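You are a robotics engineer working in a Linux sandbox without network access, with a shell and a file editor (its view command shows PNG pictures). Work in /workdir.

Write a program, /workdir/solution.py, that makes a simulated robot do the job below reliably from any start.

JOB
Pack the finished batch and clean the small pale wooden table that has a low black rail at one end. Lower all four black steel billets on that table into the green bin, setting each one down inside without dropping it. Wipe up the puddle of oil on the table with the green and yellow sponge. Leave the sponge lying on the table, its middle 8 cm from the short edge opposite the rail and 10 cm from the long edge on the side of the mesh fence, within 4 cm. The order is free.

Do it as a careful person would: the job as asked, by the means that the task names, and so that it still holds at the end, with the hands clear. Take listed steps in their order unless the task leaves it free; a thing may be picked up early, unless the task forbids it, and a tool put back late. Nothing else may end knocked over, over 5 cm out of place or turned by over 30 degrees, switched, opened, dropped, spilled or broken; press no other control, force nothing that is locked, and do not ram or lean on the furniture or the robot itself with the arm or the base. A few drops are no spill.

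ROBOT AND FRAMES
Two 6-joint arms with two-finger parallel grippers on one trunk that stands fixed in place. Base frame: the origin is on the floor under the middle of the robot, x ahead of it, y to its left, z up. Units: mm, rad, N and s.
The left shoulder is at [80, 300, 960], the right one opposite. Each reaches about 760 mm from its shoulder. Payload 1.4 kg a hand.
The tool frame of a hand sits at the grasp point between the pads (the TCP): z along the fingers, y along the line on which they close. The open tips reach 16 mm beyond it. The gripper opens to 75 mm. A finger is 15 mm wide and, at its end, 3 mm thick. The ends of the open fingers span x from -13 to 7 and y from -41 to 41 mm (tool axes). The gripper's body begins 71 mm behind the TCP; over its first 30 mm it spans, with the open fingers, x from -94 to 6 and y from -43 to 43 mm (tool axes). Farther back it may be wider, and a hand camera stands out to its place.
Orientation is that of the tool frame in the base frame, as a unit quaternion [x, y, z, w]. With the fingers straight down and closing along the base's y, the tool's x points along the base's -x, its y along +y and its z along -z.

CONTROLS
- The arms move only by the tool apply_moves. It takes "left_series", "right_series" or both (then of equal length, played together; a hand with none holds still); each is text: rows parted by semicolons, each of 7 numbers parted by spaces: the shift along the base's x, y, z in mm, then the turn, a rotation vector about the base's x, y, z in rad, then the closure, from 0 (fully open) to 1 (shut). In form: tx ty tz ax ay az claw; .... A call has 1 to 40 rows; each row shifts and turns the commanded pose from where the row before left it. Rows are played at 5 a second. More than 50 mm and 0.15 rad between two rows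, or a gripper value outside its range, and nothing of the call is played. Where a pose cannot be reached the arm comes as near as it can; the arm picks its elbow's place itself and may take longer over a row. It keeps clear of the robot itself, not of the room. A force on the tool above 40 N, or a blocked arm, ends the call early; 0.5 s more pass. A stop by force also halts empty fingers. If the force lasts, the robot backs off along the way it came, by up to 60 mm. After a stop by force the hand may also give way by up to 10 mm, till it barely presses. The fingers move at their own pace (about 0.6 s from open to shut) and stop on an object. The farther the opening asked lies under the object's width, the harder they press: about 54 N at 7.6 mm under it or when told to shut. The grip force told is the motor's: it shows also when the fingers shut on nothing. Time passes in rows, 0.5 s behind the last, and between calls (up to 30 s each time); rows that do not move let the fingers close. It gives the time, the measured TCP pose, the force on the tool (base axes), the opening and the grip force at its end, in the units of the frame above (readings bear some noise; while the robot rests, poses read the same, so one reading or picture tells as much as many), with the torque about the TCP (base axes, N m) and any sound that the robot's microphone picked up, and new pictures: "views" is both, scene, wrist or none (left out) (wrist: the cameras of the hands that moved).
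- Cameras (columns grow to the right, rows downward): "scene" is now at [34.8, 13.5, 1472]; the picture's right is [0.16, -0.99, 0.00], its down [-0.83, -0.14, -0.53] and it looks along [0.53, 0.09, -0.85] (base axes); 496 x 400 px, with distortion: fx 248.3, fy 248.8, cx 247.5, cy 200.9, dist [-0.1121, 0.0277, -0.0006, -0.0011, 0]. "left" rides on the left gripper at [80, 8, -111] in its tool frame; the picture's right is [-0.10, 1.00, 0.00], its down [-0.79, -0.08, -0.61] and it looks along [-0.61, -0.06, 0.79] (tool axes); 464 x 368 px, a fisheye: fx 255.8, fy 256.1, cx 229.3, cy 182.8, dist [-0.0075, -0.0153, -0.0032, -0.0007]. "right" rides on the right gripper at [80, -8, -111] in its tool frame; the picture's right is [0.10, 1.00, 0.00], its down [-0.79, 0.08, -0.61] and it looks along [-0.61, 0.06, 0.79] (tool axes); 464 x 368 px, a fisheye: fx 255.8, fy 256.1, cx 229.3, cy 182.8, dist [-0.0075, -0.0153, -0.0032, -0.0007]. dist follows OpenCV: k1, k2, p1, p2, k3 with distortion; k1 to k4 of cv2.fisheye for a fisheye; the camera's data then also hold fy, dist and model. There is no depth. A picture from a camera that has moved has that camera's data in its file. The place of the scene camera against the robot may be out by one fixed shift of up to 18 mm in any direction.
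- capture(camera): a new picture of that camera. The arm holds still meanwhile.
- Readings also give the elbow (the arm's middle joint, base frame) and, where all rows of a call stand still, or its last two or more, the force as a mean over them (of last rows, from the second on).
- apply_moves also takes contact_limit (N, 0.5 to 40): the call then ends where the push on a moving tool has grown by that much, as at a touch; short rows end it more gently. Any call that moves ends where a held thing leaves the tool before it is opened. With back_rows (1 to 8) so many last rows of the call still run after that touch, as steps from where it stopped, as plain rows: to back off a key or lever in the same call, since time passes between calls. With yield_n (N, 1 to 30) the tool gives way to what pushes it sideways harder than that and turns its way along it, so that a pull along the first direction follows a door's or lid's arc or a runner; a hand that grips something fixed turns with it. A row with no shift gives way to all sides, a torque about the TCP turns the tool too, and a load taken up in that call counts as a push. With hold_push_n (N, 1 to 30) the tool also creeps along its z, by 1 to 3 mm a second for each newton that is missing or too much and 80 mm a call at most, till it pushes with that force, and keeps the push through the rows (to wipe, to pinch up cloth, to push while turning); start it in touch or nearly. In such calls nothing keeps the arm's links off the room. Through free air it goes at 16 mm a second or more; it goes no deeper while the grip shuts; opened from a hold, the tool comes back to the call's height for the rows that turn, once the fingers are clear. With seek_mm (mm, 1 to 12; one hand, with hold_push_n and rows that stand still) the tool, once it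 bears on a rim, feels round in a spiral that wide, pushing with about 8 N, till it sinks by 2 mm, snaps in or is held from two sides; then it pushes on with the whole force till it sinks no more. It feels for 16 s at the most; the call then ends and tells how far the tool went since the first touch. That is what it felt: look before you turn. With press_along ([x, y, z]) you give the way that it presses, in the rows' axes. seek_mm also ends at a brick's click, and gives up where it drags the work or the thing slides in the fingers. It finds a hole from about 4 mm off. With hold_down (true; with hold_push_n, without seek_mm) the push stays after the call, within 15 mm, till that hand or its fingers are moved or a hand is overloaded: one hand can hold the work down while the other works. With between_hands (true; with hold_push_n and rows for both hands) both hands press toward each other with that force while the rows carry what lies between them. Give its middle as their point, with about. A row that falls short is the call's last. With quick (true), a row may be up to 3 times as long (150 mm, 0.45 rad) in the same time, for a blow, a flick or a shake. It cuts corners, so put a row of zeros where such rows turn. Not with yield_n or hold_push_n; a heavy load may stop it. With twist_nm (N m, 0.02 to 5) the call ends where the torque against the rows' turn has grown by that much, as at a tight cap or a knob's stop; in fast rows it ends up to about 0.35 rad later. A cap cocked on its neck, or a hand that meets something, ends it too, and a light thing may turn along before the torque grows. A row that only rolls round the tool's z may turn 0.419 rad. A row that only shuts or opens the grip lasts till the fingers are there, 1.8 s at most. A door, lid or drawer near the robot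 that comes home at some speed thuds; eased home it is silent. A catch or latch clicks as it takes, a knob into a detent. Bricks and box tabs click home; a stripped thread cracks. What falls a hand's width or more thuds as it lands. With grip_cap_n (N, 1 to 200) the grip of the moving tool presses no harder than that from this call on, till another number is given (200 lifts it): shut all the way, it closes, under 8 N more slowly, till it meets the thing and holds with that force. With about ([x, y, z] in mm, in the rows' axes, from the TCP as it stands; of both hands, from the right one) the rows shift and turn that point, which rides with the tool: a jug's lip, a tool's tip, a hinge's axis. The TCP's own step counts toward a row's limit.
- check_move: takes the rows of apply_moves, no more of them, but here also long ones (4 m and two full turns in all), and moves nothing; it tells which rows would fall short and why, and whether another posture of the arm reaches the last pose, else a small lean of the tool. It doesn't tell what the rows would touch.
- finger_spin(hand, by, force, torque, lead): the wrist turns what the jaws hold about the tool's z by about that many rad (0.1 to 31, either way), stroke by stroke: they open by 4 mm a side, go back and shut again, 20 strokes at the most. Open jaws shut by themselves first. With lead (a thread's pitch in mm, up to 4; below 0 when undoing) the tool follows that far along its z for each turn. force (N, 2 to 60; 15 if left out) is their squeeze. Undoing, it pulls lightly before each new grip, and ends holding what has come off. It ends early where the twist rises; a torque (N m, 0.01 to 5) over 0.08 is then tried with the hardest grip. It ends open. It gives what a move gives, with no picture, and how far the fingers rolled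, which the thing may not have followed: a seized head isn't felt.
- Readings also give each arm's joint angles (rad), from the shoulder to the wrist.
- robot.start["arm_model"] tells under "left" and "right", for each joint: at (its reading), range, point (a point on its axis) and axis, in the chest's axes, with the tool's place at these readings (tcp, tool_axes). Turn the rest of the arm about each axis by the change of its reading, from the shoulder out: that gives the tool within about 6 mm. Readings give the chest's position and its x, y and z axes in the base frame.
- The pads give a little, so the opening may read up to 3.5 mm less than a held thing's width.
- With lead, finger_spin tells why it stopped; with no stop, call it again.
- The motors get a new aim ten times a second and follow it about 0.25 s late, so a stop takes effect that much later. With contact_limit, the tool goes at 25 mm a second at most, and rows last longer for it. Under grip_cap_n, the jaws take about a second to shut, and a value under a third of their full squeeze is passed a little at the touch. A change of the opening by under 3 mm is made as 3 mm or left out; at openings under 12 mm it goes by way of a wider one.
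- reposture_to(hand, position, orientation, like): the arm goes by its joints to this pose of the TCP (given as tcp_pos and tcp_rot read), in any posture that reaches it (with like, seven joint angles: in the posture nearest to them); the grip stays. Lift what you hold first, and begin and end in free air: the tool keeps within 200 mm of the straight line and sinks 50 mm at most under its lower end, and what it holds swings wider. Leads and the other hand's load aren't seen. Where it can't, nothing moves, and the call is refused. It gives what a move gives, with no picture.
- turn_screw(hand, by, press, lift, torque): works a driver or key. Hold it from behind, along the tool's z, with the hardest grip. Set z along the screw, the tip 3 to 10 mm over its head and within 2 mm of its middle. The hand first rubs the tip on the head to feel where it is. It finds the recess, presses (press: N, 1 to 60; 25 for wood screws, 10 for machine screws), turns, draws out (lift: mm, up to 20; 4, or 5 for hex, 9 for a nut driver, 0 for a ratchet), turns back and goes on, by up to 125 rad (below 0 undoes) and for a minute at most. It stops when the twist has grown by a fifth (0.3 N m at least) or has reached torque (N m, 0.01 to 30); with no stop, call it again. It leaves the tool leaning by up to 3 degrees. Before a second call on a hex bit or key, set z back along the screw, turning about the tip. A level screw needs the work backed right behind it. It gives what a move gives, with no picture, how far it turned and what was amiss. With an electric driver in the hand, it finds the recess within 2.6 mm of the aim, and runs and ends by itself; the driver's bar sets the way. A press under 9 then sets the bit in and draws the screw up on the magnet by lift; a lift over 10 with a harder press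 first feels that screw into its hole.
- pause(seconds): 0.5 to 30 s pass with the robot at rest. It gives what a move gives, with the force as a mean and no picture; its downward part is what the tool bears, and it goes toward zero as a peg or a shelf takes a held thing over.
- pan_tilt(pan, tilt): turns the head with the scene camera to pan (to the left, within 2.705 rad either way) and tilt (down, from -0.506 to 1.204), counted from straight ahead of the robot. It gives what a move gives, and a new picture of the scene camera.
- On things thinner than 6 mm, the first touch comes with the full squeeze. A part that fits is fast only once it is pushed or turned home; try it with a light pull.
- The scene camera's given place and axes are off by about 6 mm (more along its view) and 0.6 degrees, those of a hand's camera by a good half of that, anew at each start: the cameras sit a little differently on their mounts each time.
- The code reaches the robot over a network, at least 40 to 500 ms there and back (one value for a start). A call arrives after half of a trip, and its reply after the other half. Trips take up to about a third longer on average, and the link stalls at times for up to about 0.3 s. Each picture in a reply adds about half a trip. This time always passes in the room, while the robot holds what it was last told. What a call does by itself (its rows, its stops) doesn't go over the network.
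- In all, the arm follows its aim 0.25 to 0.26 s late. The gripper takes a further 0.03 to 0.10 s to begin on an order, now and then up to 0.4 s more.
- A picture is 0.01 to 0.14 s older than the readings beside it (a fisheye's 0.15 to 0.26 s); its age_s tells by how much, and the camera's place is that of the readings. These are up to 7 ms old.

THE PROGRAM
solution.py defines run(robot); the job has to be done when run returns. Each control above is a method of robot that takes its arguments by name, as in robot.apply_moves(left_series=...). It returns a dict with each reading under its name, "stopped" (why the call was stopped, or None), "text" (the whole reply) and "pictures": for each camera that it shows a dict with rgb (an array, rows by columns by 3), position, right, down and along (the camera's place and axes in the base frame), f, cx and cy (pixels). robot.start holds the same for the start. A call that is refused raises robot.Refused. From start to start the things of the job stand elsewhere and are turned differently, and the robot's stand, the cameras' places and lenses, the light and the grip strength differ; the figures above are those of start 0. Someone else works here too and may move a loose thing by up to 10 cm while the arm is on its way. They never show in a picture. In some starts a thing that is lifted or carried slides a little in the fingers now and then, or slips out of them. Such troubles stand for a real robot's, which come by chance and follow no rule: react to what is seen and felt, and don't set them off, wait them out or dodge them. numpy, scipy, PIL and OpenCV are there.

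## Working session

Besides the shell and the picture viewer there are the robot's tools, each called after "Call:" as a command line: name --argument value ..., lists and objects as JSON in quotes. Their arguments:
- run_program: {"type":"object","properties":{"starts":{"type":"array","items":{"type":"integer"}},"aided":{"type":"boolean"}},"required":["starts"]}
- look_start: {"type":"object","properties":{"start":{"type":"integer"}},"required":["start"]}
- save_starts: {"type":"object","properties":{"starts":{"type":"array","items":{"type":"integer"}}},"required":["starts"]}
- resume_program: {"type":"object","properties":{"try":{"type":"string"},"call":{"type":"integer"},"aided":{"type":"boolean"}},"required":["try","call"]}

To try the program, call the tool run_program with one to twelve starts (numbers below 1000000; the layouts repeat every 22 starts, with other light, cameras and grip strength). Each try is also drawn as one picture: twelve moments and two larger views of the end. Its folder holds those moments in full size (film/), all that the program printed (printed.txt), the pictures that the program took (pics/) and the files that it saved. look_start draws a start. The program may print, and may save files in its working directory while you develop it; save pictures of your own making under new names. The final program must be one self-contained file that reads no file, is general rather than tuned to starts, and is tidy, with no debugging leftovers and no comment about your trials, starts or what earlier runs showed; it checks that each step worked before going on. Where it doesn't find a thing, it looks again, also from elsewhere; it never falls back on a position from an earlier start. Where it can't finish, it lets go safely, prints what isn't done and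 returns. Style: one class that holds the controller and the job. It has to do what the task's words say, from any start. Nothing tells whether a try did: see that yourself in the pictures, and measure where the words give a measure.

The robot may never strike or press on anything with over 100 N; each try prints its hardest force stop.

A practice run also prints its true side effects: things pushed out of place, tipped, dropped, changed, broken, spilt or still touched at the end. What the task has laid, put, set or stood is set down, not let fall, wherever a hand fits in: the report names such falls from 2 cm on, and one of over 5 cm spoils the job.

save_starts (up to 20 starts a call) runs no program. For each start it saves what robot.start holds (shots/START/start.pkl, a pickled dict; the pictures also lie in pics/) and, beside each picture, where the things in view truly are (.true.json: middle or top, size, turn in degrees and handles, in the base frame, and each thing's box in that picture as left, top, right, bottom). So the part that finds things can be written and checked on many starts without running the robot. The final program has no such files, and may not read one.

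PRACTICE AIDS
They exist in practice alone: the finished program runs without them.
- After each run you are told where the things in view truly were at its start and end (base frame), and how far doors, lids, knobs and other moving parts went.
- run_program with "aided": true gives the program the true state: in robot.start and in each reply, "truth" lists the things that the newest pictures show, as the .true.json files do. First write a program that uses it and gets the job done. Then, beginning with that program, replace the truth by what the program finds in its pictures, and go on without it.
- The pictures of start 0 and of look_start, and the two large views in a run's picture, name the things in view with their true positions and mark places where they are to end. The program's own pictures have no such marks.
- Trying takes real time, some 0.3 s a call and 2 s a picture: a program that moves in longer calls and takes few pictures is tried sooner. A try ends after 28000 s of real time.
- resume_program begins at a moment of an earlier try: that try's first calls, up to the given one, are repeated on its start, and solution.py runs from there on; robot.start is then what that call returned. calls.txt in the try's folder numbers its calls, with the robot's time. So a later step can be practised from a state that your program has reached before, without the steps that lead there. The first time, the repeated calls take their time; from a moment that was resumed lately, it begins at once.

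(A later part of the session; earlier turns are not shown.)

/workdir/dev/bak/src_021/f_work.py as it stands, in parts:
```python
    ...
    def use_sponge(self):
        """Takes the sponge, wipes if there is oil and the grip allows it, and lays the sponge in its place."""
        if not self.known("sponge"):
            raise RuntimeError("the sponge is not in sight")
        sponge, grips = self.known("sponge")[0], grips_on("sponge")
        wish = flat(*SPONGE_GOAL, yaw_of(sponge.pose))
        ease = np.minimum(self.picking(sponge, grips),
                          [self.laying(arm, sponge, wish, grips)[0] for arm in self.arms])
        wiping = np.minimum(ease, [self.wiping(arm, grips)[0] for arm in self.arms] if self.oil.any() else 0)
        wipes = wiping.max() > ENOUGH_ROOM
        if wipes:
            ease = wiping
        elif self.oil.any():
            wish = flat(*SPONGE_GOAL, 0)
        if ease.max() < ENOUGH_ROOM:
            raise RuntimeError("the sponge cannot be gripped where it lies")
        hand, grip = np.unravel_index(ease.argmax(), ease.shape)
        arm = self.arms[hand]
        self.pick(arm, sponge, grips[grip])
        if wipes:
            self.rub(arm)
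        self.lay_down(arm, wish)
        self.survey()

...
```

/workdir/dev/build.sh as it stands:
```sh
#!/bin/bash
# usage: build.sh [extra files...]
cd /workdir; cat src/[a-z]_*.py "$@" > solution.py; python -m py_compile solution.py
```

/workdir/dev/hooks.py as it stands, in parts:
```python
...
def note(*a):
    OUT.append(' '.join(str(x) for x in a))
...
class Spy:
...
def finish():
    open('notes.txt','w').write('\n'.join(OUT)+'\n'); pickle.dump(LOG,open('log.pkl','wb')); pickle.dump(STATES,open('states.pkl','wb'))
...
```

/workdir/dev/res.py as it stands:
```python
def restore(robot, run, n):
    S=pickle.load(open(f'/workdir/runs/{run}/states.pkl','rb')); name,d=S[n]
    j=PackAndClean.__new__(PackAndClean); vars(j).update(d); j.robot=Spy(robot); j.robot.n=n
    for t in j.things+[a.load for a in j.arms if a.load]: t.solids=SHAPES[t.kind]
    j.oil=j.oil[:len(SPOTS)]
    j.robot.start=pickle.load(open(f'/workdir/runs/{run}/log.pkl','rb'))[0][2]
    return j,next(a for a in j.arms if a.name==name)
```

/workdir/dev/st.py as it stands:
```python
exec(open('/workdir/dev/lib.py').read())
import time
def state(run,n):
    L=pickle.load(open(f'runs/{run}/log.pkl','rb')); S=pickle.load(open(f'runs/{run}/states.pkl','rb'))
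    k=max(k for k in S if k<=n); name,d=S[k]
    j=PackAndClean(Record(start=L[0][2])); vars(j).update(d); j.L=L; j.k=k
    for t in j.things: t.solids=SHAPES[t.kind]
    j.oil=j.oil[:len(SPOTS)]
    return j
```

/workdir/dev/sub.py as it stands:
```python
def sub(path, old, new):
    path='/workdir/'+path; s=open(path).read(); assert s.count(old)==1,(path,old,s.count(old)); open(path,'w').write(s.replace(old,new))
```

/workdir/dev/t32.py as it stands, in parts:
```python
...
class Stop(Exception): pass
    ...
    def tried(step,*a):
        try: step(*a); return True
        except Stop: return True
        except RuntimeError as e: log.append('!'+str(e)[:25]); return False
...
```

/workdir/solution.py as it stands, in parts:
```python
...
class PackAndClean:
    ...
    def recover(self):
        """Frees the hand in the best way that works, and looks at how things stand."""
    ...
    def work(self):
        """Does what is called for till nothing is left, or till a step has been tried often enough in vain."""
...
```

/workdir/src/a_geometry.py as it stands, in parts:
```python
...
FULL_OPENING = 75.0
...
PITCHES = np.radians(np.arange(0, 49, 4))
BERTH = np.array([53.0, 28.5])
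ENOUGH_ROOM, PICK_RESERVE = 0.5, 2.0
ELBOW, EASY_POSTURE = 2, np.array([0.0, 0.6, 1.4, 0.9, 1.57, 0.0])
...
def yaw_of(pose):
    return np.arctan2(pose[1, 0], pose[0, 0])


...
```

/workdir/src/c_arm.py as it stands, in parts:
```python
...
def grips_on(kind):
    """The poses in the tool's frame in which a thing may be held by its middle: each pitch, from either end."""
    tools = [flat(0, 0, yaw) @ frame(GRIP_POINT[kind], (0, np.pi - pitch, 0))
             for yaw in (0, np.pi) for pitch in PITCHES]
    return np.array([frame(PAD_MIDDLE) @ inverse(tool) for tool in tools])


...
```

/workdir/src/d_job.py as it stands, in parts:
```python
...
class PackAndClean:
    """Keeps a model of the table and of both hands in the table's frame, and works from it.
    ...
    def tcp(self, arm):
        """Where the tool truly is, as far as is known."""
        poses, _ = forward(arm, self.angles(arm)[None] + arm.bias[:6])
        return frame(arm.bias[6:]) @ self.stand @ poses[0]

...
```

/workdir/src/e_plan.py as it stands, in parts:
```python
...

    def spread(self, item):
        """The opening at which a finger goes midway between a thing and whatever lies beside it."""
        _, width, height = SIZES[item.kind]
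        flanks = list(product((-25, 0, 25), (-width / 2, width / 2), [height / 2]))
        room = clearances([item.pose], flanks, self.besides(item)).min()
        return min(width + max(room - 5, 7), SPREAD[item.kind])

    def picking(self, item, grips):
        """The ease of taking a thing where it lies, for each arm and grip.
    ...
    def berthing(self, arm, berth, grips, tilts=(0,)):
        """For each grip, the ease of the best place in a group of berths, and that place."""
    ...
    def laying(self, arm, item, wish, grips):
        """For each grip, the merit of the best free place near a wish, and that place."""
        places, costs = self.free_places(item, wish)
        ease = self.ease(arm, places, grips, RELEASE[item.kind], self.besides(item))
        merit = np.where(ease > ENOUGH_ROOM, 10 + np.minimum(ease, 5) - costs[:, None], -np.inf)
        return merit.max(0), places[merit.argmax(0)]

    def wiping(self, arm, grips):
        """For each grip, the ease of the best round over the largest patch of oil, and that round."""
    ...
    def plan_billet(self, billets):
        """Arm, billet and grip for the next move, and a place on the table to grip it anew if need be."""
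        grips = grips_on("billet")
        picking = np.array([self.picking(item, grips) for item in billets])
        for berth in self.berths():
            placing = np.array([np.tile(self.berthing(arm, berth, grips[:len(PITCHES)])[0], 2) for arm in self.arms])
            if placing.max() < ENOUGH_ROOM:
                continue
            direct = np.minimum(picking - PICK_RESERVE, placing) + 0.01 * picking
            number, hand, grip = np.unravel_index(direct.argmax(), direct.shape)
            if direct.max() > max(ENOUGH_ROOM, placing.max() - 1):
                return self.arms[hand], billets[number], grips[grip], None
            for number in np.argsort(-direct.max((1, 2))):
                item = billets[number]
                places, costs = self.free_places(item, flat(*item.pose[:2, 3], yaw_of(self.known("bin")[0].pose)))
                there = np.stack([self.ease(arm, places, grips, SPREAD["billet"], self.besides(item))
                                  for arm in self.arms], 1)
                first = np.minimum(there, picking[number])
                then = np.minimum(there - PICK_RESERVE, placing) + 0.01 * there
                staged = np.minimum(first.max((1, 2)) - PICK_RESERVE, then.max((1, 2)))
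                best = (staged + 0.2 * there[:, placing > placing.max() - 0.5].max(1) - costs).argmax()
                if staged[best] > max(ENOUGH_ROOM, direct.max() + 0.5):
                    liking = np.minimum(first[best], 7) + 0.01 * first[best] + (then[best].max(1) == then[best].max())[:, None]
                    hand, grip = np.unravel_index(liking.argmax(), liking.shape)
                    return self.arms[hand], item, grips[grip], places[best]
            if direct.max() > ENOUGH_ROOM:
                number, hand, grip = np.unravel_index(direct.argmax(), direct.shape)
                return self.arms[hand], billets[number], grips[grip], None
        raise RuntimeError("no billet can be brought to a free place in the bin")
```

```bash
cd /workdir && export OMP_NUM_THREADS=1 OPENBLAS_NUM_THREADS=1; cat /tmp/a.txt /tmp/b.txt | grep -E '\([-0-4]/|\(-[0-9]+/|\^' | cut -c1-200; (timeout 550 python dev/t32.py 0 25 s > /tmp/c.txt 2>&1 &  timeout 550 python dev/t32.py 25 50 s > /tmp/d.txt 2>&1; wait); cat /tmp/c.txt /tmp/d.txt | cut -c1-170
```

```text
14 ok MOVED billet [101. 179.] 10 gap 5 l20(14/54) >t l32(15/54) >b l4(15/54) >t l28(15/54) >b l20(4/39) >b l32(15/54) >t l4(15/54) >b 21s
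27 ok MOVED billet [ 54. 179.] 8 gap 3 l20(14/54) >t l32(15/54) >b l4(15/54) >t l28(15/54) >b l12(-0/39) >b l8(12/54) >b 25s
34 ok MOVED billet [160. 149.] 10 gap 15 l20(14/54) >t l32(15/54) >b r12(15/54) >t l28(15/54) >b l8(15/54) >b r48(4/43) >t l4(15/54) >b 18s
58 ok r16(15/54) >t l32(15/54) >b l24(8/54) >b MOVED billet [118. 264.] 5 gap 6 l8(1/39) >b r40(15/54) >t l4(15/54) >b 13s
65 ok r16(15/54) >t MOVED billet [135. 154.] 147 gap 11 l20(14/54) >t l32(15/54) >b l20(10/39) >t l28(15/54) >b l8(15/54) >b r0(3/54) >t l4(15/54) >b 13s
77 ok MOVED billet [ 45. 177.] 8 gap 5 l20(14/54) >t l32(15/54) >b l4(15/54) >t l28(15/54) >b l4(2/39) >b l8(12/54) >b 24s
94 ok MOVED billet [105. 182.] 9 gap 4 l20(14/54) >t l32(15/54) >b l4(15/54) >t l28(15/54) >b l20(1/39) >b l32(15/54) >t l4(13/54) >b 29s
97 ok MOVED billet [ 52. 179.] 5 gap 5 l20(14/54) >t l32(15/54) >b l4(15/54) >t l28(15/54) >b l8(-0/39) >b l8(12/54) >b 20s
0 ok MOVED sponge [305.  94.] 96 gap 49 r48(15/75) rub9.4 >t 24s
1 ok MOVED sponge [283.  53.] 79 gap 89 r48(15/75) rub9.4 >t 25s
2 ok MOVED sponge [199. 128.] 98 gap 15 r48(15/75) rub9.4 >t 25s
3 ok MOVED sponge [220. 120.] 98 gap 23 r48(15/75) rub9.4 >t 26s
4 ok MOVED sponge [120.  68.] 103 gap 74 r48(15/75) rub9.4 >t 26s
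5 ok MOVED sponge [270.  94.] 86 gap 51 r48(15/75) rub9.4 >t 20s
6 ok MOVED sponge [176. 135.] 86 gap 12 r48(15/75) rub9.4 >t 23s
7 ok MOVED sponge [199. 126.] 100 gap 16 r44(15/75) rub7.1 >t 21s
8 ok MOVED sponge [275.  70.] 84 gap 74 r48(15/75) rub9.4 >t 24s
9 ok MOVED sponge [150.  81.] 77 gap 61 r48(15/75) rub9.4 >t 23s
10 ok MOVED sponge [167.  71.] 79 gap 72 r48(15/75) rub9.4 >t 21s
11 ok MOVED sponge [168.  75.] 92 gap 71 r48(15/75) rub9.4 >t 21s
12 ok MOVED sponge [268.  57.] 81 gap 86 r48(15/75) rub9.4 >t 24s
13 ok MOVED sponge [265. 101.] 102 gap 40 r48(15/75) rub9.4 >t 27s
14 ok MOVED sponge [127.  45.] 87 gap 100 r48(15/75) rub9.4 >t 24s
15 ok MOVED sponge [177.  56.] 79 gap 86 r44(15/75) rub7.1 >t 23s
16 ok MOVED sponge [149. 106.] 78 gap 38 r48(15/75) rub9.4 >t 27s
17 ok MOVED sponge [229. 136.] 86 gap 10 r48(15/75) rub9.4 >t 22s
18 ok MOVED sponge [260.  67.] 91 gap 79 r48(15/75) rub9.4 >t 25s
19 ok MOVED sponge [274.  46.] 83 gap 98 r48(15/75) rub9.4 >t 28s
20 ok MOVED sponge [161.  89.] 79 gap 54 r48(15/75) rub9.4 >t 28s
21 ok MOVED sponge [266. 118.] 103 gap 23 r48(15/75) rub9.4 >t 28s
25 ok MOVED sponge [266.  75.] 81 gap 68 r48(15/75) rub9.4 >t 25s
26 ok MOVED sponge [254. 143.] 91 gap 3 r48(15/75) rub9.4 >t 26s
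27 ok MOVED sponge [270.  50.] 98 gap 93 r48(15/75) rub9.4 >t 27s
28 ok MOVED sponge [256.  88.] 85 gap 57 r48(15/75) rub9.4 >t 23s
29 ok MOVED sponge [173.  73.] 90 gap 74 r48(15/75) rub9.4 >t 24s
30 ok MOVED sponge [167.  98.] 78 gap 44 r48(15/75) rub9.4 >t 25s
31 FAIL MOVED sponge [302. 114.] 94 gap 30 !the sponge cannot be grip 24s
32 ok MOVED sponge [171.  53.] 86 gap 93 r48(15/75) rub9.4 >t 24s
33 ok MOVED sponge [155.  47.] 101 gap 95 r48(15/75) rub9.4 >t 24s
34 ok MOVED sponge [244.  46.] 82 gap 97 r48(15/75) rub9.4 >t 23s
35 ok MOVED sponge [158.  91.] 102 gap 51 r48(15/75) rub9.4 >t 23s
36 ok MOVED sponge [175. 105.] 101 gap 37 r48(15/75) rub9.4 >t 25s
37 ok MOVED sponge [307. 114.] 80 gap 28 r48(15/75) rub9.4 >t 24s
38 ok MOVED sponge [126.  77.] 88 gap 70 r48(15/75) rub9.4 >t 26s
39 ok MOVED sponge [148.  58.] 79 gap 85 r44(15/75) rub7.1 >t 21s
40 ok MOVED sponge [180. 133.] 92 gap 13 r48(15/75) rub9.4 >t 26s
41 ok MOVED sponge [161. 101.] 92 gap 45 r48(15/75) rub9.4 >t 28s
42 ok MOVED sponge [136. 107.] 100 gap 35 r48(15/75) rub9.4 >t 26s
43 ok MOVED sponge [292.  97.] 76 gap 44 r48(15/75) rub9.4 >t 28s
44 ok MOVED sponge [213. 122.] 87 gap 24 r48(15/75) rub9.4 >t 28s
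45 ok MOVED sponge [143.  62.] 97 gap 82 r48(15/75) rub9.4 >t 24s
```

```bash
cd /workdir && cat > dev/t33.py <<'E'
exec(open('/workdir/dev/st.py').read())
for run,n in (('021_start24',180),('021_start43',145)):
    j=state(run,n); g=grips_on('sponge')[:13]; print(run,j.oil.sum())
    for arm in j.arms:
        t=time.time(); e,c=j.wiping(arm,g); print(arm.name,e,'%.1fs'%(time.time()-t)); print('   ',np.array([np.degrees(yaw_of(x[0])) for x in c]).round()); print('   ',c[8][:,:2,3].round().tolist())
E
python dev/t33.py
```

```text
021_start24 506
left [-87.4 -88.9 -81.2 -72.3 -63.3 -54.4 -45.5 -36.7 -27.9 -19.1 -10.4  -2.4  -2.6] 2.3s
    [-150. -150.  -30.  -30.  -30.  -30.  -30.  -30.  -30.  -30.  -30.  -30.  -30.]
    [[309.0, 59.0], [351.0, 132.0], [361.0, 126.0], [319.0, 53.0]]
right [-20.1 -23.3 -19.8 -10.8  -1.9   0.2   1.2   5.5   6.6   7.8   7.8   9.9  14.2] 2.9s
    [-90. -90.  15.  15.  15.  15.   0.   0.  60.  60.  60.  75.  75.]
    [[378.0, 61.0], [310.0, 100.0], [316.0, 111.0], [384.0, 71.0]]
021_start43 521
left [-120.1 -123.1 -114.7 -105.9  -97.2  -88.6  -79.9  -71.4  -62.9  -54.4  -46.1  -37.8  -29.6] 2.1s
    [-150. -150.  -30.  -30.  -30.  -30.  -30.  -30.  -30.  -30.  -30.  -30.  -30.]
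    [[309.0, 59.0], [350.0, 132.0], [361.0, 126.0], [319.0, 53.0]]
right [-44.8 -49.1 -42.  -32.9 -23.8 -14.7  -5.6  -0.6   1.1   3.7   4.5   7.1   7.1] 1.6s
    [-105. -105.   15.   15.   15.   15.   15.   15.   15.    0.    0.   45.   45.]
    [[355.0, 27.0], [332.0, 111.0], [344.0, 114.0], [366.0, 30.0]]
```

```bash
cd /workdir && for r in runs/01[79]_start{7,9,12,14,17,22,43} runs/021_start43; do [ -f $r/notes.txt ] && echo $r $(grep -A1 -m1 '>> rub' $r/notes.txt | tail -1 | cut -c1-120); done
```

```text
runs/017_start7 171 go r [380.7 52.8 69.9] [40.7 0. 50. ] off [1. 0.7 3.6] [-0.7 -0.3 0.2] F [-9.8 -2.2 2.2] op 38.9 el 1.15 t 34
runs/017_start9 157 go r [369.9 45.6 70. ] [40.2 0. 40. ] off [0.3 1.6 1.1] [-0.4 -0.1 0.1] F [-5.7 -1.5 1. ] op 39.4 el 1.36 t 32
runs/017_start12 119 go r [377.2 50.6 71.8] [36.4 0. 50. ] off [-0.2 1. 3.5] [-0.3 -0.4 0.2] F [-7.3 -1.2 -0.4] op 39.1 el 1.19 t
runs/019_start14 183 go r [369.6 45.6 69.8] [40.4 0. 40. ] off [-0.6 -1.1 2.7] [-0.6 0.2 -0.3] F [-6.7 -1.1 2.1] op 39.2 el 1.30 t
runs/019_start17 176 go r [376.6 50.3 69.4] [36.3 0. 50. ] off [1.1 1.4 4. ] [-0.1 -0.3 0.4] F [-7.2 -2.1 1.8] op 39.1 el 1.11 t 27
runs/019_start22 178 go r [377.9 51.9 70.8] [37. 0. 50.] off [2.2 1.6 4.7] [-0.7 -0.5 0.6] F [-8.3 -1.8 0.8] op 38.1 el 1.13 t 320.5
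runs/019_start43 159 go r [334.5 38. 68.5] [44.7 0. -0. ] off [0.9 1.5 4. ] [-0.1 -0. 0.4] F [-5.7 -3.3 1.6] op 39.3 el 1.46 t 28
runs/021_start43 156 go r [339.7 55. 68.3] [40.5 0. -0. ] off [1.8 0. 3.9] [-0.6 0.1 0.1] F [-6.6 -2.8 -1.6] op 39.3 el 1.27 t 28
```

```bash
cd /workdir && python - <<'E'
import sys; sys.path.insert(0,'dev')
from sub import sub
sub('src/f_work.py','''        ease = np.minimum(self.picking(sponge, grips),
                          [self.laying(arm, sponge, wish, grips)[0] for arm in self.arms])
        wiping = np.minimum(ease, [self.wiping(arm, grips)[0] for arm in self.arms] if self.oil.any() else 0)
        wipes = wiping.max() > ENOUGH_ROOM
        if wipes:
            ease = wiping
        elif self.oil.any():
''','''        ease = np.minimum(self.picking(sponge, grips),
                          self.for_all_grips("sponge", lambda arm, half: self.laying(arm, sponge, wish, half)))
        wiping = np.minimum(ease, self.for_all_grips("sponge", self.wiping) if self.oil.any() else 0)
        wipes = wiping.max() > ENOUGH_ROOM
        if wipes:
            ease = np.minimum(wiping, AMPLE_ROOM) + 0.01 * ease
        elif self.oil.any():
''')
sub('src/e_plan.py','''            placing = np.array([np.tile(self.berthing(arm, berth, grips[:len(PITCHES)])[0], 2) for arm in self.arms])
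''','''            placing = self.for_all_grips("billet", lambda arm, half: self.berthing(arm, berth, half))
''')
sub('src/e_plan.py','''    def spread(self, item):''','''    def for_all_grips(self, kind, rating):
        """A rating for each arm and grip, where it makes no odds from which end the thing was taken."""
        return np.array([np.tile(rating(arm, grips_on(kind)[:len(PITCHES)])[0], 2) for arm in self.arms])

    def spread(self, item):''')
sub('src/e_plan.py','np.minimum(first[best], 7)','np.minimum(first[best], AMPLE_ROOM)')
sub('src/a_geometry.py','ENOUGH_ROOM, PICK_RESERVE = 0.5, 2.0','ENOUGH_ROOM, AMPLE_ROOM, PICK_RESERVE = 0.5, 7.0, 2.0')
E
cat dev/res.py dev/e10.py; python dev/t32.py 5 8 s; grep -n -E "^ *13[0-9]" runs/021_start6/calls.txt | cut -c1-100
```

```text
def restore(robot, run, n):
    S=pickle.load(open(f'/workdir/runs/{run}/states.pkl','rb')); name,d=S[n]
    j=PackAndClean.__new__(PackAndClean); vars(j).update(d); j.robot=Spy(robot); j.robot.n=n
    for t in j.things+[a.load for a in j.arms if a.load]: t.solids=SHAPES[t.kind]
    j.oil=j.oil[:len(SPOTS)]
    j.robot.start=pickle.load(open(f'/workdir/runs/{run}/log.pkl','rb'))[0][2]
    return j,next(a for a in j.arms if a.name==name)
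def run(robot):
    global DRAG
    j,arm=restore(robot,'019_start43',161)
    try:
        j.look(arm)
        (ease,), (corners,) = j.wiping(arm, arm.grip[None])
        corners = list(corners @ inverse(arm.grip))
        j.lower(arm, raised(corners[0], 5))
        j.go(arm,corners[0],pace=12,bearing=-6)
        for DRAG in (0,0.5,0.8):
            note('DRAG',DRAG)
            for c in (corners[1],corners[0])*2:
                j.go(arm,c,pace=12,bearing=-6); note('      ',true_load(j,arm))
        j.lift(arm)
        j.lay_down(arm,flat(80,100,0)); j.survey()
    finally: finish()
5 ok MOVED sponge [270.  94.] 86 gap 51 r36(15/75) rub7.8 >t 12s
6 ok MOVED sponge [176. 135.] 86 gap 12 r36(15/75) rub7.8 >t 14s
7 ok MOVED sponge [199. 126.] 100 gap 16 r44(15/75) rub7.1 >t 12s
130:130 236.8 s capture
131:131 239.5 s apply_moves
132:132 243.3 s apply_moves
133:133 243.6 s capture
134:134 258.1 s capture
135:135 271.6 s capture
136:136 286.8 s capture
137:137 301.4 s capture
138:138 317.2 s capture
139:139 332.1 s apply_moves
```

```bash
cd /workdir && sed -n 129,136p runs/021_start6/notes.txt | cut -c1-150; cat > dev/e11.py <<'E'
def run(robot):
    j,arm=restore(robot,'021_start6',130)
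    try:
        j.tried(j.look,arm); j.recover(); j.work()
    finally: finish()
E
dev/build.sh dev/hooks.py dev/res.py dev/e11.py
```

```text
PLAN left [ 62.3 330.4] [ 8.   0.  -0.3] stage None 0.6s
>> pick
125 go l [ 63.4 330.4 126.7] [ 8.   0.  -0.3] off [ 0.3 -1.6  5.3] [ 0.1 -0.3  0.1] F [-1.2  0.8  1.6] op 53.8 el 2.11 t 230.3
127 look l [ 62.2 328.  133.3] [8.3 0.  0.8] d [-1.4 -0.8  1.4] [-0.  0.  1.] sd [1.  0.7 1.1] tab135/98 bin76/97 spo62/99 bil59/99 bil63/99 0.1s
128 go l [ 63.6 328.4  61.7] [ 8.   0.  -0.3] off [-0.9  0.2 -0.4] [-0.   0.   0.3] F [-0.6  0.7  1.1] op 53.8 el 2.22 t 235.4
130 look l [ 63.2 327.8  62.7] [ 8.   0.  -0.2] d [ 0.5 -0.8  1.4] [ 0.  -0.  -0.2] sd [0.7 0.5 0.9] tab105/99 bin20/99 spo36/98 bil52/96 bil26/99 0.8
  !! pick raised: RuntimeError('the billet is no longer where it was')
  !! pack_billet raised: RuntimeError('the billet is no longer where it was')
```

Call:
resume_program --try "021_start6" --call 129 --aided true

```text
start 6: the program ran to its end; ended at 474 s after 111 calls; force stops 0; side effects: none; picture: runs/022_start6/film.png
truly, at the start (base frame, mm): ground steel billet middle [319.0, -117.0, 736.0], turned 90.0 degrees; pass bin middle [530.0, 80.0, 782.0], turned 90.0 degrees; ground steel billet middle [321.0, -41.0, 736.0], turned 90.0 degrees; ground steel billet middle [316.0, 36.0, 736.0], turned 90.0 degrees; ground steel billet middle [306.0, 143.0, 736.0], turned 90.0 degrees; sponge middle [460.0, -110.0, 736.0]; billet table top [455.0, -12.0, 720.0], turned 90.0 degrees; short T-handle hex key middle [631.0, -458.0, 902.0], turned 125.0 degrees; bent T-handle hex key middle [687.0, -460.0, 872.0], turned 110.0 degrees; crumpled white rag middle [608.0, -525.0, 1040.0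], its own corners [[645.0, -573.0, 1012.0], [654.0, -511.0, 1016.0], [584.0, -498.0, 1012.0], [573.0, -541.0, 1018.0]], 43% lying open; spare clamp jaw middle [581.0, -472.0, 1141.0], turned 88.0 degrees; long T-handle hex key middle [759.0, -453.0, 827.0], turned 102.0 degrees; spare clamp jaw middle [611.0, -515.0, 1156.0], turned 98.0 degrees; spare clamp jaw middle [592.0, -560.0, 1152.0], turned 125.0 degrees
truly, at the end (base frame, mm): ground steel billet middle [581.0, 114.0, 740.0], turned 90.0 degrees; pass bin middle [530.0, 80.0, 782.0], turned 90.0 degrees; ground steel billet middle [583.0, 52.0, 740.0], turned 89.0 degrees; ground steel billet middle [477.0, 46.0, 740.0], turned 89.0 degrees; ground steel billet middle [480.0, 113.0, 740.0], turned 89.0 degrees; sponge middle [325.0, -82.0, 736.0]; billet table top [455.0, -12.0, 720.0], turned 90.0 degrees; short T-handle hex key middle [631.0, -458.0, 902.0], turned 125.0 degrees; spare clamp jaw middle [581.0, -472.0, 1141.0], turned 88.0 degrees; crumpled white rag middle [608.0, -525.0, 1040.0], its own corners [[645.0, -573.0, 1012.0], [654.0, -511.0, 1016.0], [584.0, -498.0, 1012.0], [573.0, -541.0, 1018.0]], 43% lying open; spare clamp jaw middle [611.0, -515.0, 1156.0], turned 98.0 degrees; bent T-handle hex key middle [687.0, -460.0, 872.0], turned 110.0 degrees; spare clamp jaw middle [592.0, -560.0, 1152.0], turned 125.0 degrees
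```

```bash
cd /workdir && head -22 runs/022_start6/notes.txt | cut -c1-210; sed -n '/>> rub/,/>> lay_down/p' runs/022_start6/notes.txt | cut -c1-170; grep SURVEY runs/022_start6/notes.txt
```

```text
132 look l [ 63.1 327.8  62.7] [ 8.   0.  -0.1] d [ 0.4 -0.8  1.4] [ 0.  -0.1 -0.2] sd [0.7 0.5 0.9] tab105/99 bin20/99 spo36/98 bil52/96 bil26/99 1.6s
>> recover
134 go l [ 85.7 535.  219.7] [ 0.   0.  -0.3] off [ 1.  -1.  -1.3] [ 0.2 -0.   0.1] F [-2.7 -1.  -1.2] op 65.8 el 1.81 t 245.2
SURVEY 135 oil 492 tab74/99 bin89/87 spo26/99 bil18/86 bil17/99 bil14/99 bil14/96 
  truth let(337,299,20|0,0) bin(286,265,62|0,0) let(339,237,20|-1,0) let(72,221,16|0,0) let(80,266,16|2,0) nge(216,75,16|None,None) 
  model bin(287,264,0|0) spo(215,74,0|90) bil(71,221,0|0) bil(80,265,0|2) bil(340,238,4|-1) bil(339,299,4|0)
>> pack_billet
PLAN left [ 80.9 265.6] [12.  0.  2.] stage None 7.4s
>> pick
136 go l [ 70. 174. 205.] [ 5.7  0.  -0. ] off [-0.3 -0.1  1.4] [-0.3  0.1  0.1] F [0.6 0.8 0.9] op 74.8 el 1.33 t 258.4
138 look l [ 69.7 174.7 201.9] [5.6 0.2 0.2] d [ 0.3  0.3 -3.3] [ 0.3 -0.1  0.2] sd [1.1 1.2 0.6] tab139/99 bin110/82 spo55/95 bil52/72 bil50/98 bil6/99 0.6s
139 go l [ 81.8 265.9 126.4] [12.   0.   1.9] off [-0.   0.5  0.7] [-0.  -0.1 -0.2] F [ 0.7 -0.3  2.4] op 38.8 el 1.94 t 263.4
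141 look l [ 81.8 265.  128.6] [12.2 -0.2  1.5] d [-0.  -1.4  1.5] [-0.2 -0.1 -0.3] sd [0.7 0.8 0.7] tab107/98 bin70/97 spo72/99 bil64/80 bil64/93 0.2s
142 go l [ 81.8 266.   61.4] [12.   0.   1.9] off [ 0.6  1.3 -0.6] [0.1 0.  0.4] F [-0.6 -0.5  3. ] op 38.8 el 2.04 t 268.3
144 look l [ 82.4 267.1  61. ] [12.   0.1  2.1] d [-0.  -0.2  0.1] [ 0.   0.  -0.1] sd [0.5 0.6 0.6] tab97/92 bin12/99 spo52/97 bil57/80 bil71/95 0.2s
145 go l [ 81.3 265.8  26.4] [12.   0.   1.9] off [-1.5  0.2 -2. ] [ 0.1  0.  -0.1] F [-0.1  0.5  2. ] op 38.8 el 2.07 t 272.2
147 look l [ 81.6 267.7  24.7] [12.   0.1  2.1] d [1.7 1.7 0.3] [ 0.1 -0.   0.3] sd [0.4 0.5 0.5] tab102/99 spo33/95 bil49/84 bil50/72 0.4s
149 go l [ 81.8 266.4  69.8] [11.9 -0.3  2.1] off [ 0.7 -0.6  0.8] [-0.1 -0.1 -0.1] F [ 0.   0.2 -9.9] op 32.8 el 2.03 t 278.4
151 look l [ 81.2 266.2  68.9] [11.7 -0.2  2.1] d [-1.4  0.3 -1.7] [0.2 0.3 0. ] sd [0.5 0.6 0.7] tab104/94 bin9/99 spo54/99 bil50/86 bil22/99 0.2s
      load [ 80.3 266.1  44.1] [-0.2  0.2  2.1] pad [ 4.2  0.  18.4] true-model [-0.4  0.5  0.6] tilt 0
>> stow
SET bin [-53.   31.9   5.8] [12.  0.  0.]
>> rub
217 go r [332.9  43.   70.6] [36.6  0.  -0. ] off [2.  2.2 4.1] [-0.3 -0.1  0.1] F [-4.7 -1.4  0.3] op 38.0 el 1.54 t 407.8
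219 look r [334.7  41.4  74. ] [36.5 -1.1  0.4] d [-0.2 -3.7 -0.7] [-0.8  0.2  0.3] sd [1.7 1.2 1. ] tab27/99 bin84/97 0.1s
      load [339.7  41.   48.3] [-1.1  0.1  0.4] pad [ 0.7  0.  21.2] true-model [ 1.3 -1.7 -1.6] tilt None
220 go r [332.9  43.   30.6] [36.6  0.  -0. ] off [ 1.8 -1.3  3.6] [-0.4 -0.  -0. ] F [-0.3  0.   2.3] op 38.0 el 1.57 t 411.8
221 go r [332.9  43.   25.6] [36.6  0.  -0. ] off [-3.9  0.6 -4.6] [-0.1  0.6 -0.2] F [-2.4 -0.7  7.7] op 38.2 el 1.59 t 413.8
   !! call 222 stopped: stopped in row 14 (right hand): the held thing left the tool; the commanded pose is now the measured one
223 go r [332.9  43.   25.6] [36.6  0.  -0. ] off [7.3 7.8 2.6] [ 1.7 -1.7  0.6] F [4.8 2.4 0.1] op 38.0 el 1.58 t 424.0
224 go r [332.9  43.   25.6] [36.6  0.  -0. ] off [2.  1.7 1.7] [ 0.1 -0.8 -0.4] F [ 4.9  2.2 -0.1] op 38.0 el 1.59 t 431.6
225 go r [332.9  43.   25.6] [36.6  0.  -0. ] off [2.6 1.7 2. ] [ 0.1 -0.9  0.1] F [ 6.1  2.  -0.3] op 38.2 el 1.59 t 439.2
226 go r [335.6  44.7  72.6] [37.5  0.1  0.1] off [-12.6  -5.4 -12.9] [-1.2  2.8 -0.1] F [ 0.3  0.2 -1.6] op 38.0 el 1.58 t 441.8
228 look r [321.3  41.3  58.7] [34.6 -1.   0.1] d [-1.6  2.  -1. ] [0.1 0.1 0.1] sd [1.7 1.  1. ] tab29/99 bin73/99 0.2s
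      load [325.4  40.9  32.9] [-1.   2.1  0. ] pad [ 0.7  0.  21.2] true-model [ 2.  -0.5 -2.2] tilt None
>> lay_down
SURVEY 135 oil 492 tab74/99 bin89/87 spo26/99 bil18/86 bil17/99 bil14/99 bil14/96 
SURVEY 241 oil 0 tab74/99 bin93/87 bil12/99 bil12/93 bil5/99 bil5/99 spo29/97 
```

```bash
cd /workdir && cat > dev/e12.py <<'E'
import os
def claim():
    for k in range(100):
        try: os.close(os.open('/tmp/case%d'%k,os.O_CREAT|os.O_EXCL)); return k
        except FileExistsError: pass
def run(robot):
    case=claim()
    # (kind, phase, which carry, share of the move)
    plans=[[('billet','lift',1,.7),('sponge','lift',1,.8)],[('billet','stow',1,.45),('sponge','rub',1,.5)],[('billet','stow',2,1.)],
           [('billet','stow',1,1.),('sponge','lay_down',1,.5)],[('billet','stow',3,.6),('sponge','lay_down',1,.9)],[('billet','stow',2,.7),('billet','stow',4,1.)]][case%6]
    print('case',plans)
    j=PackAndClean(Spy(robot)); counts=Counter(); armed=[]
    def arm_on(name):
        f=getattr(j,name)
        def g(arm,*a,**k):
            if arm.load:
                counts[arm.load.kind,name]+=1
                armed.extend(p for p in plans if p[:3]==(arm.load.kind,name,counts[arm.load.kind,name]))
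            return f(arm,*a,**k)
        setattr(j,name,g)
    for n in ('lift','stow','rub','lay_down'): arm_on(n)
    send=j.send
    def faulty(arm,steps):
        if armed and len(steps)>4:
            p=armed.pop(); k=max(1,int(len(steps)*p[3])); send(arm,steps[:k]); keep=arm.opening
            note('DROP',p,j.tcp(arm)[:3,3]); arm.opening=FULL_OPENING; send(arm,np.zeros((5,6))); arm.opening=keep; send(arm,np.zeros((5,6)))
        else: send(arm,steps)
    j.send=faulty
    try: j.work()
    finally: finish()
E
rm -f /tmp/case*; dev/build.sh dev/hooks.py dev/e12.py
```

```text
(no output)
```

Call:
run_program --starts '[27,28,29,30,31,32]' --aided true

```text
start 27: the program crashed; ended at 509 s after 268 calls; force stops 0; side effects: billet was dropped, not set down; picture: runs/023_start27/film.png
truly, at the start (base frame, mm): ground steel billet middle [319.0, -117.0, 736.0], turned 90.0 degrees; pass bin middle [530.0, 80.0, 782.0], turned 90.0 degrees; ground steel billet middle [321.0, -41.0, 736.0], turned 90.0 degrees; ground steel billet middle [316.0, 36.0, 736.0], turned 90.0 degrees; ground steel billet middle [306.0, 143.0, 736.0], turned 90.0 degrees; sponge middle [460.0, -110.0, 736.0]; billet table top [455.0, -12.0, 720.0], turned 90.0 degrees; short T-handle hex key middle [631.0, -458.0, 902.0], turned 125.0 degrees; bent T-handle hex key middle [687.0, -460.0, 872.0], turned 110.0 degrees; crumpled white rag middle [608.0, -525.0, 1040.0], its own corners [[645.0, -573.0, 1012.0], [654.0, -511.0, 1016.0], [584.0, -498.0, 1012.0], [573.0, -541.0, 1018.0]], 43% lying open; long T-handle hex key middle [759.0, -453.0, 827.0], turned 102.0 degrees
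truly, at the end (base frame, mm): ground steel billet middle [581.0, 47.0, 740.0], turned 90.0 degrees; pass bin middle [530.0, 80.0, 782.0], turned 90.0 degrees; ground steel billet middle [589.0, 116.0, 740.0], turned 7.0 degrees; ground steel billet middle [475.0, 47.0, 740.0], turned 90.0 degrees; ground steel billet middle [476.0, 114.0, 740.0], turned 89.0 degrees; sponge middle [324.0, -85.0, 736.0]; billet table top [455.0, -12.0, 720.0], turned 90.0 degrees; short T-handle hex key middle [631.0, -458.0, 902.0], turned 125.0 degrees; spare clamp jaw middle [581.0, -472.0, 1141.0], turned 88.0 degrees; crumpled white rag middle [608.0, -525.0, 1040.0], its own corners [[645.0, -573.0, 1012.0], [654.0, -511.0, 1016.0], [584.0, -498.0, 1012.0], [573.0, -541.0, 1018.0]], 43% lying open; spare clamp jaw middle [611.0, -515.0, 1156.0], turned 98.0 degrees; spare clamp jaw middle [592.0, -560.0, 1152.0], turned 125.0 degrees; bent T-handle hex key middle [687.0, -460.0, 872.0], turned 110.0 degrees
case [('billet', 'stow', 1, 1.0), ('sponge', 'lay_down', 1, 0.5)]
Setback: left hand: the billet slipped out.
Setback: right hand: the sponge slipped out.
Traceback (most recent call last):
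  File "solution.py", line 1409, in run
    finally: finish()
             ~~~~~~^^
  File "solution.py", line 1345, in finish
    open('notes.txt','w').write('\n'.join(OUT)+'\n'); pickle.dump(LOG,open('log.pkl','wb')); pickle.dump(STATES,open('states.pkl','wb'))
                                                                                             ~~~~~~~~~~~^^^^^^^^^^^^^^^^^^^^^^^^^^^^^^^^
AttributeError: Can't get local object 'run.<locals>.arm_on.<locals>.g'

start 28: the program crashed; ended at 479 s after 256 calls; force stops 0; side effects: none; picture: runs/023_start28/film.png
truly, at the start (base frame, mm): ground steel billet middle [319.0, -117.0, 736.0], turned 90.0 degrees; pass bin middle [530.0, 80.0, 782.0], turned 90.0 degrees; ground steel billet middle [321.0, -41.0, 736.0], turned 90.0 degrees; ground steel billet middle [316.0, 36.0, 736.0], turned 90.0 degrees; ground steel billet middle [306.0, 143.0, 736.0], turned 90.0 degrees; sponge middle [460.0, -110.0, 736.0]; billet table top [455.0, -12.0, 720.0], turned 90.0 degrees; short T-handle hex key middle [631.0, -458.0, 902.0], turned 125.0 degrees; bent T-handle hex key middle [687.0, -460.0, 872.0], turned 110.0 degrees; crumpled white rag middle [608.0, -525.0, 1040.0], its own corners [[645.0, -573.0, 1012.0], [654.0, -511.0, 1016.0], [584.0, -498.0, 1012.0], [573.0, -541.0, 1018.0]], 43% lying open; spare clamp jaw middle [581.0, -472.0, 1141.0], turned 88.0 degrees; long T-handle hex key middle [759.0, -453.0, 827.0], turned 102.0 degrees; spare clamp jaw middle [611.0, -515.0, 1156.0], turned 98.0 degrees; spare clamp jaw middle [592.0, -560.0, 1152.0], turned 125.0 degrees
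truly, at the end (base frame, mm): ground steel billet middle [584.0, 45.0, 740.0], turned 90.0 degrees; pass bin middle [530.0, 80.0, 782.0], turned 90.0 degrees; ground steel billet middle [584.0, 114.0, 740.0], turned 90.0 degrees; ground steel billet middle [474.0, 111.0, 740.0], turned 90.0 degrees; ground steel billet middle [478.0, 45.0, 740.0], turned -90.0 degrees; sponge middle [336.0, -81.0, 736.0]; billet table top [455.0, -12.0, 720.0], turned 90.0 degrees; short T-handle hex key middle [631.0, -458.0, 902.0], turned 125.0 degrees; crumpled white rag middle [608.0, -525.0, 1040.0], its own corners [[645.0, -573.0, 1012.0], [654.0, -511.0, 1016.0], [584.0, -498.0, 1012.0], [573.0, -541.0, 1018.0]], 43% lying open; spare clamp jaw middle [581.0, -472.0, 1141.0], turned 88.0 degrees; bent T-handle hex key middle [687.0, -460.0, 872.0], turned 110.0 degrees; spare clamp jaw middle [611.0, -515.0, 1156.0], turned 98.0 degrees; spare clamp jaw middle [592.0, -560.0, 1152.0], turned 125.0 degrees
case [('billet', 'stow', 3, 0.6), ('sponge', 'lay_down', 1, 0.9)]
Setback: the billet is no longer where it was.
Setback: left hand: the billet slipped out.
Setback: no billet can be brought to a free place in the bin.
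Setback: right hand: the sponge slipped out.
Traceback (most recent call last):
  File "solution.py", line 1409, in run
    finally: finish()
             ~~~~~~^^
  File "solution.py", line 1345, in finish
    open('notes.txt','w').write('\n'.join(OUT)+'\n'); pickle.dump(LOG,open('log.pkl','wb')); pickle.dump(STATES,open('states.pkl','wb'))
                                                                                             ~~~~~~~~~~~^^^^^^^^^^^^^^^^^^^^^^^^^^^^^^^^
AttributeError: Can't get local object 'run.<locals>.arm_on.<locals>.g'

start 29: the program crashed; ended at 442 s after 242 calls; force stops 0; side effects: none; picture: runs/023_start29/film.png
truly, at the start (base frame, mm): ground steel billet middle [319.0, -117.0, 736.0], turned 90.0 degrees; pass bin middle [530.0, 80.0, 782.0], turned 90.0 degrees; ground steel billet middle [321.0, -41.0, 736.0], turned 90.0 degrees; ground steel billet middle [316.0, 36.0, 736.0], turned 90.0 degrees; ground steel billet middle [306.0, 143.0, 736.0], turned 90.0 degrees; sponge middle [460.0, -110.0, 736.0]; billet table top [455.0, -12.0, 720.0], turned 90.0 degrees; short T-handle hex key middle [631.0, -458.0, 902.0], turned 125.0 degrees; bent T-handle hex key middle [687.0, -460.0, 872.0], turned 110.0 degrees; crumpled white rag middle [608.0, -525.0, 1040.0], its own corners [[645.0, -573.0, 1012.0], [654.0, -511.0, 1016.0], [584.0, -498.0, 1012.0], [573.0, -541.0, 1018.0]], 43% lying open; long T-handle hex key middle [759.0, -453.0, 827.0], turned 102.0 degrees
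truly, at the end (base frame, mm): ground steel billet middle [582.0, 46.0, 740.0], turned 90.0 degrees; pass bin middle [530.0, 80.0, 782.0], turned 90.0 degrees; ground steel billet middle [587.0, 110.0, 740.0], turned 91.0 degrees; ground steel billet middle [477.0, 47.0, 740.0], turned 90.0 degrees; ground steel billet middle [474.0, 115.0, 740.0], turned 90.0 degrees; sponge middle [322.0, -83.0, 736.0]; billet table top [455.0, -12.0, 720.0], turned 90.0 degrees; short T-handle hex key middle [631.0, -458.0, 902.0], turned 125.0 degrees; crumpled white rag middle [608.0, -525.0, 1040.0], its own corners [[645.0, -573.0, 1012.0], [654.0, -511.0, 1016.0], [584.0, -498.0, 1012.0], [573.0, -541.0, 1018.0]], 43% lying open; spare clamp jaw middle [581.0, -472.0, 1141.0], turned 88.0 degrees; bent T-handle hex key middle [687.0, -460.0, 872.0], turned 110.0 degrees; spare clamp jaw middle [611.0, -515.0, 1156.0], turned 98.0 degrees; spare clamp jaw middle [592.0, -560.0, 1152.0], turned 125.0 degrees
case [('billet', 'lift', 1, 0.7), ('sponge', 'lift', 1, 0.8)]
Setback: left hand: the billet slipped out.
Setback: right hand: the sponge slipped out.
Traceback (most recent call last):
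  File "solution.py", line 1409, in run
    finally: finish()
             ~~~~~~^^
  File "solution.py", line 1345, in finish
    open('notes.txt','w').write('\n'.join(OUT)+'\n'); pickle.dump(LOG,open('log.pkl','wb')); pickle.dump(STATES,open('states.pkl','wb'))
                                                                                             ~~~~~~~~~~~^^^^^^^^^^^^^^^^^^^^^^^^^^^^^^^^
AttributeError: Can't get local object 'run.<locals>.arm_on.<locals>.g'

start 30: the program crashed; ended at 420 s after 219 calls; force stops 0; side effects: billet was dropped, not set down; picture: runs/023_start30/film.png
truly, at the start (base frame, mm): ground steel billet middle [319.0, -117.0, 736.0], turned 90.0 degrees; pass bin middle [530.0, 80.0, 782.0], turned 90.0 degrees; ground steel billet middle [321.0, -41.0, 736.0], turned 90.0 degrees; ground steel billet middle [316.0, 36.0, 736.0], turned 90.0 degrees; ground steel billet middle [306.0, 143.0, 736.0], turned 90.0 degrees; sponge middle [460.0, -110.0, 736.0]; billet table top [455.0, -12.0, 720.0], turned 90.0 degrees; short T-handle hex key middle [631.0, -458.0, 902.0], turned 125.0 degrees; bent T-handle hex key middle [687.0, -460.0, 872.0], turned 110.0 degrees; crumpled white rag middle [608.0, -525.0, 1040.0], its own corners [[645.0, -573.0, 1012.0], [654.0, -511.0, 1016.0], [584.0, -498.0, 1012.0], [573.0, -541.0, 1018.0]], 43% lying open; spare clamp jaw middle [581.0, -472.0, 1141.0], turned 88.0 degrees; long T-handle hex key middle [759.0, -453.0, 827.0], turned 102.0 degrees; spare clamp jaw middle [611.0, -515.0, 1156.0], turned 98.0 degrees; spare clamp jaw middle [592.0, -560.0, 1152.0], turned 125.0 degrees
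truly, at the end (base frame, mm): ground steel billet middle [582.0, 21.0, 740.0], turned -161.0 degrees; pass bin middle [530.0, 69.0, 782.0], turned 88.0 degrees; ground steel billet middle [590.0, 110.0, 740.0], turned -91.0 degrees; ground steel billet middle [476.0, 37.0, 740.0], turned 88.0 degrees; ground steel billet middle [480.0, 103.0, 740.0], turned 87.0 degrees; sponge middle [324.0, -82.0, 736.0]; billet table top [455.0, -12.0, 720.0], turned 90.0 degrees; short T-handle hex key middle [631.0, -458.0, 902.0], turned 125.0 degrees; crumpled white rag middle [608.0, -525.0, 1040.0], its own corners [[645.0, -573.0, 1012.0], [654.0, -511.0, 1016.0], [584.0, -498.0, 1012.0], [573.0, -541.0, 1018.0]], 43% lying open; spare clamp jaw middle [581.0, -472.0, 1141.0], turned 88.0 degrees; bent T-handle hex key middle [687.0, -460.0, 872.0], turned 110.0 degrees; spare clamp jaw middle [611.0, -515.0, 1156.0], turned 98.0 degrees; spare clamp jaw middle [592.0, -560.0, 1152.0], turned 125.0 degrees
case [('billet', 'stow', 2, 1.0)]
Setback: left hand: the billet slipped out.
Traceback (most recent call last):
  File "solution.py", line 1409, in run
    finally: finish()
             ~~~~~~^^
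  File "solution.py", line 1345, in finish
    open('notes.txt','w').write('\n'.join(OUT)+'\n'); pickle.dump(LOG,open('log.pkl','wb')); pickle.dump(STATES,open('states.pkl','wb'))
                                                                                             ~~~~~~~~~~~^^^^^^^^^^^^^^^^^^^^^^^^^^^^^^^^
AttributeError: Can't get local object 'run.<locals>.arm_on.<locals>.g'

start 31: the program crashed; ended at 605 s after 312 calls; force stops 0; side effects: none; picture: runs/023_start31/film.png
truly, at the start (base frame, mm): ground steel billet middle [319.0, -117.0, 736.0], turned 90.0 degrees; pass bin middle [530.0, 80.0, 782.0], turned 90.0 degrees; ground steel billet middle [321.0, -41.0, 736.0], turned 90.0 degrees; ground steel billet middle [316.0, 36.0, 736.0], turned 90.0 degrees; ground steel billet middle [306.0, 143.0, 736.0], turned 90.0 degrees; sponge middle [460.0, -110.0, 736.0]; billet table top [455.0, -12.0, 720.0], turned 90.0 degrees; short T-handle hex key middle [631.0, -458.0, 902.0], turned 125.0 degrees; bent T-handle hex key middle [687.0, -460.0, 872.0], turned 110.0 degrees; crumpled white rag middle [608.0, -525.0, 1040.0], its own corners [[645.0, -573.0, 1012.0], [654.0, -511.0, 1016.0], [584.0, -498.0, 1012.0], [573.0, -541.0, 1018.0]], 43% lying open; long T-handle hex key middle [759.0, -453.0, 827.0], turned 102.0 degrees
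truly, at the end (base frame, mm): ground steel billet middle [585.0, 113.0, 740.0], turned 91.0 degrees; pass bin middle [530.0, 80.0, 782.0], turned 90.0 degrees; ground steel billet middle [591.0, 44.0, 740.0], turned -90.0 degrees; ground steel billet middle [476.0, 112.0, 740.0], turned 89.0 degrees; ground steel billet middle [480.0, 51.0, 740.0], turned 90.0 degrees; sponge middle [323.0, -87.0, 736.0]; billet table top [455.0, -12.0, 720.0], turned 90.0 degrees; short T-handle hex key middle [631.0, -458.0, 902.0], turned 125.0 degrees; crumpled white rag middle [608.0, -525.0, 1040.0], its own corners [[645.0, -573.0, 1012.0], [654.0, -511.0, 1016.0], [584.0, -498.0, 1012.0], [573.0, -541.0, 1018.0]], 43% lying open; spare clamp jaw middle [581.0, -472.0, 1141.0], turned 88.0 degrees; bent T-handle hex key middle [687.0, -460.0, 872.0], turned 110.0 degrees; spare clamp jaw middle [611.0, -515.0, 1156.0], turned 98.0 degrees; spare clamp jaw middle [592.0, -560.0, 1152.0], turned 125.0 degrees
case [('billet', 'stow', 1, 0.45), ('sponge', 'rub', 1, 0.5)]
Setback: left hand: the billet slipped out.
Setback: right hand: the sponge slipped out.
Traceback (most recent call last):
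  File "solution.py", line 1409, in run
    finally: finish()
             ~~~~~~^^
  File "solution.py", line 1345, in finish
    open('notes.txt','w').write('\n'.join(OUT)+'\n'); pickle.dump(LOG,open('log.pkl','wb')); pickle.dump(STATES,open('states.pkl','wb'))
                                                                                             ~~~~~~~~~~~^^^^^^^^^^^^^^^^^^^^^^^^^^^^^^^^
AttributeError: Can't get local object 'run.<locals>.arm_on.<locals>.g'

start 32: the program crashed; ended at 670 s after 343 calls; force stops 0; side effects: billet was dropped, not set down; picture: runs/023_start32/film.png
truly, at the start (base frame, mm): ground steel billet middle [319.0, -117.0, 736.0], turned 90.0 degrees; pass bin middle [530.0, 80.0, 782.0], turned 90.0 degrees; ground steel billet middle [321.0, -41.0, 736.0], turned 90.0 degrees; ground steel billet middle [316.0, 36.0, 736.0], turned 90.0 degrees; ground steel billet middle [306.0, 143.0, 736.0], turned 90.0 degrees; sponge middle [460.0, -110.0, 736.0]; billet table top [455.0, -12.0, 720.0], turned 90.0 degrees; short T-handle hex key middle [631.0, -458.0, 902.0], turned 125.0 degrees; bent T-handle hex key middle [687.0, -460.0, 872.0], turned 110.0 degrees; crumpled white rag middle [608.0, -525.0, 1040.0], its own corners [[645.0, -573.0, 1012.0], [654.0, -511.0, 1016.0], [584.0, -498.0, 1012.0], [573.0, -541.0, 1018.0]], 43% lying open; spare clamp jaw middle [581.0, -472.0, 1141.0], turned 88.0 degrees; long T-handle hex key middle [759.0, -453.0, 827.0], turned 102.0 degrees; spare clamp jaw middle [611.0, -515.0, 1156.0], turned 98.0 degrees; spare clamp jaw middle [592.0, -560.0, 1152.0], turned 125.0 degrees
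truly, at the end (base frame, mm): ground steel billet middle [319.0, -117.0, 736.0], turned 90.0 degrees; pass bin middle [529.0, 81.0, 782.0], turned 90.0 degrees; ground steel billet middle [591.0, 45.0, 740.0], turned -89.0 degrees; ground steel billet middle [489.0, 89.0, 740.0], turned -74.0 degrees; ground steel billet middle [306.0, 143.0, 736.0], turned 90.0 degrees; sponge middle [325.0, -13.0, 736.0]; billet table top [455.0, -12.0, 720.0], turned 90.0 degrees; short T-handle hex key middle [631.0, -458.0, 902.0], turned 125.0 degrees; crumpled white rag middle [608.0, -525.0, 1040.0], its own corners [[645.0, -573.0, 1012.0], [654.0, -511.0, 1016.0], [584.0, -498.0, 1012.0], [573.0, -541.0, 1018.0]], 43% lying open; spare clamp jaw middle [581.0, -472.0, 1141.0], turned 88.0 degrees; bent T-handle hex key middle [687.0, -460.0, 872.0], turned 110.0 degrees; spare clamp jaw middle [611.0, -515.0, 1156.0], turned 98.0 degrees; spare clamp jaw middle [592.0, -560.0, 1152.0], turned 125.0 degrees
case [('billet', 'stow', 2, 0.7), ('billet', 'stow', 4, 1.0)]
Setback: left hand: the billet slipped out.
Setback: no billet can be brought to a free place in the bin.
Setback: no billet can be brought to a free place in the bin.
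Setback: no billet can be brought to a free place in the bin.
Setback: no billet can be brought to a free place in the bin.
Setback: no billet can be brought to a free place in the bin.
Setback: no billet can be brought to a free place in the bin.
Not done: 2 of the billets still lie outside the bin.
Not done: the sponge is not in its place.
Traceback (most recent call last):
  File "solution.py", line 1409, in run
    finally: finish()
             ~~~~~~^^
  File "solution.py", line 1345, in finish
    open('notes.txt','w').write('\n'.join(OUT)+'\n'); pickle.dump(LOG,open('log.pkl','wb')); pickle.dump(STATES,open('states.pkl','wb'))
                                                                                             ~~~~~~~~~~~^^^^^^^^^^^^^^^^^^^^^^^^^^^^^^^^
AttributeError: Can't get local object 'run.<locals>.arm_on.<locals>.g'
```

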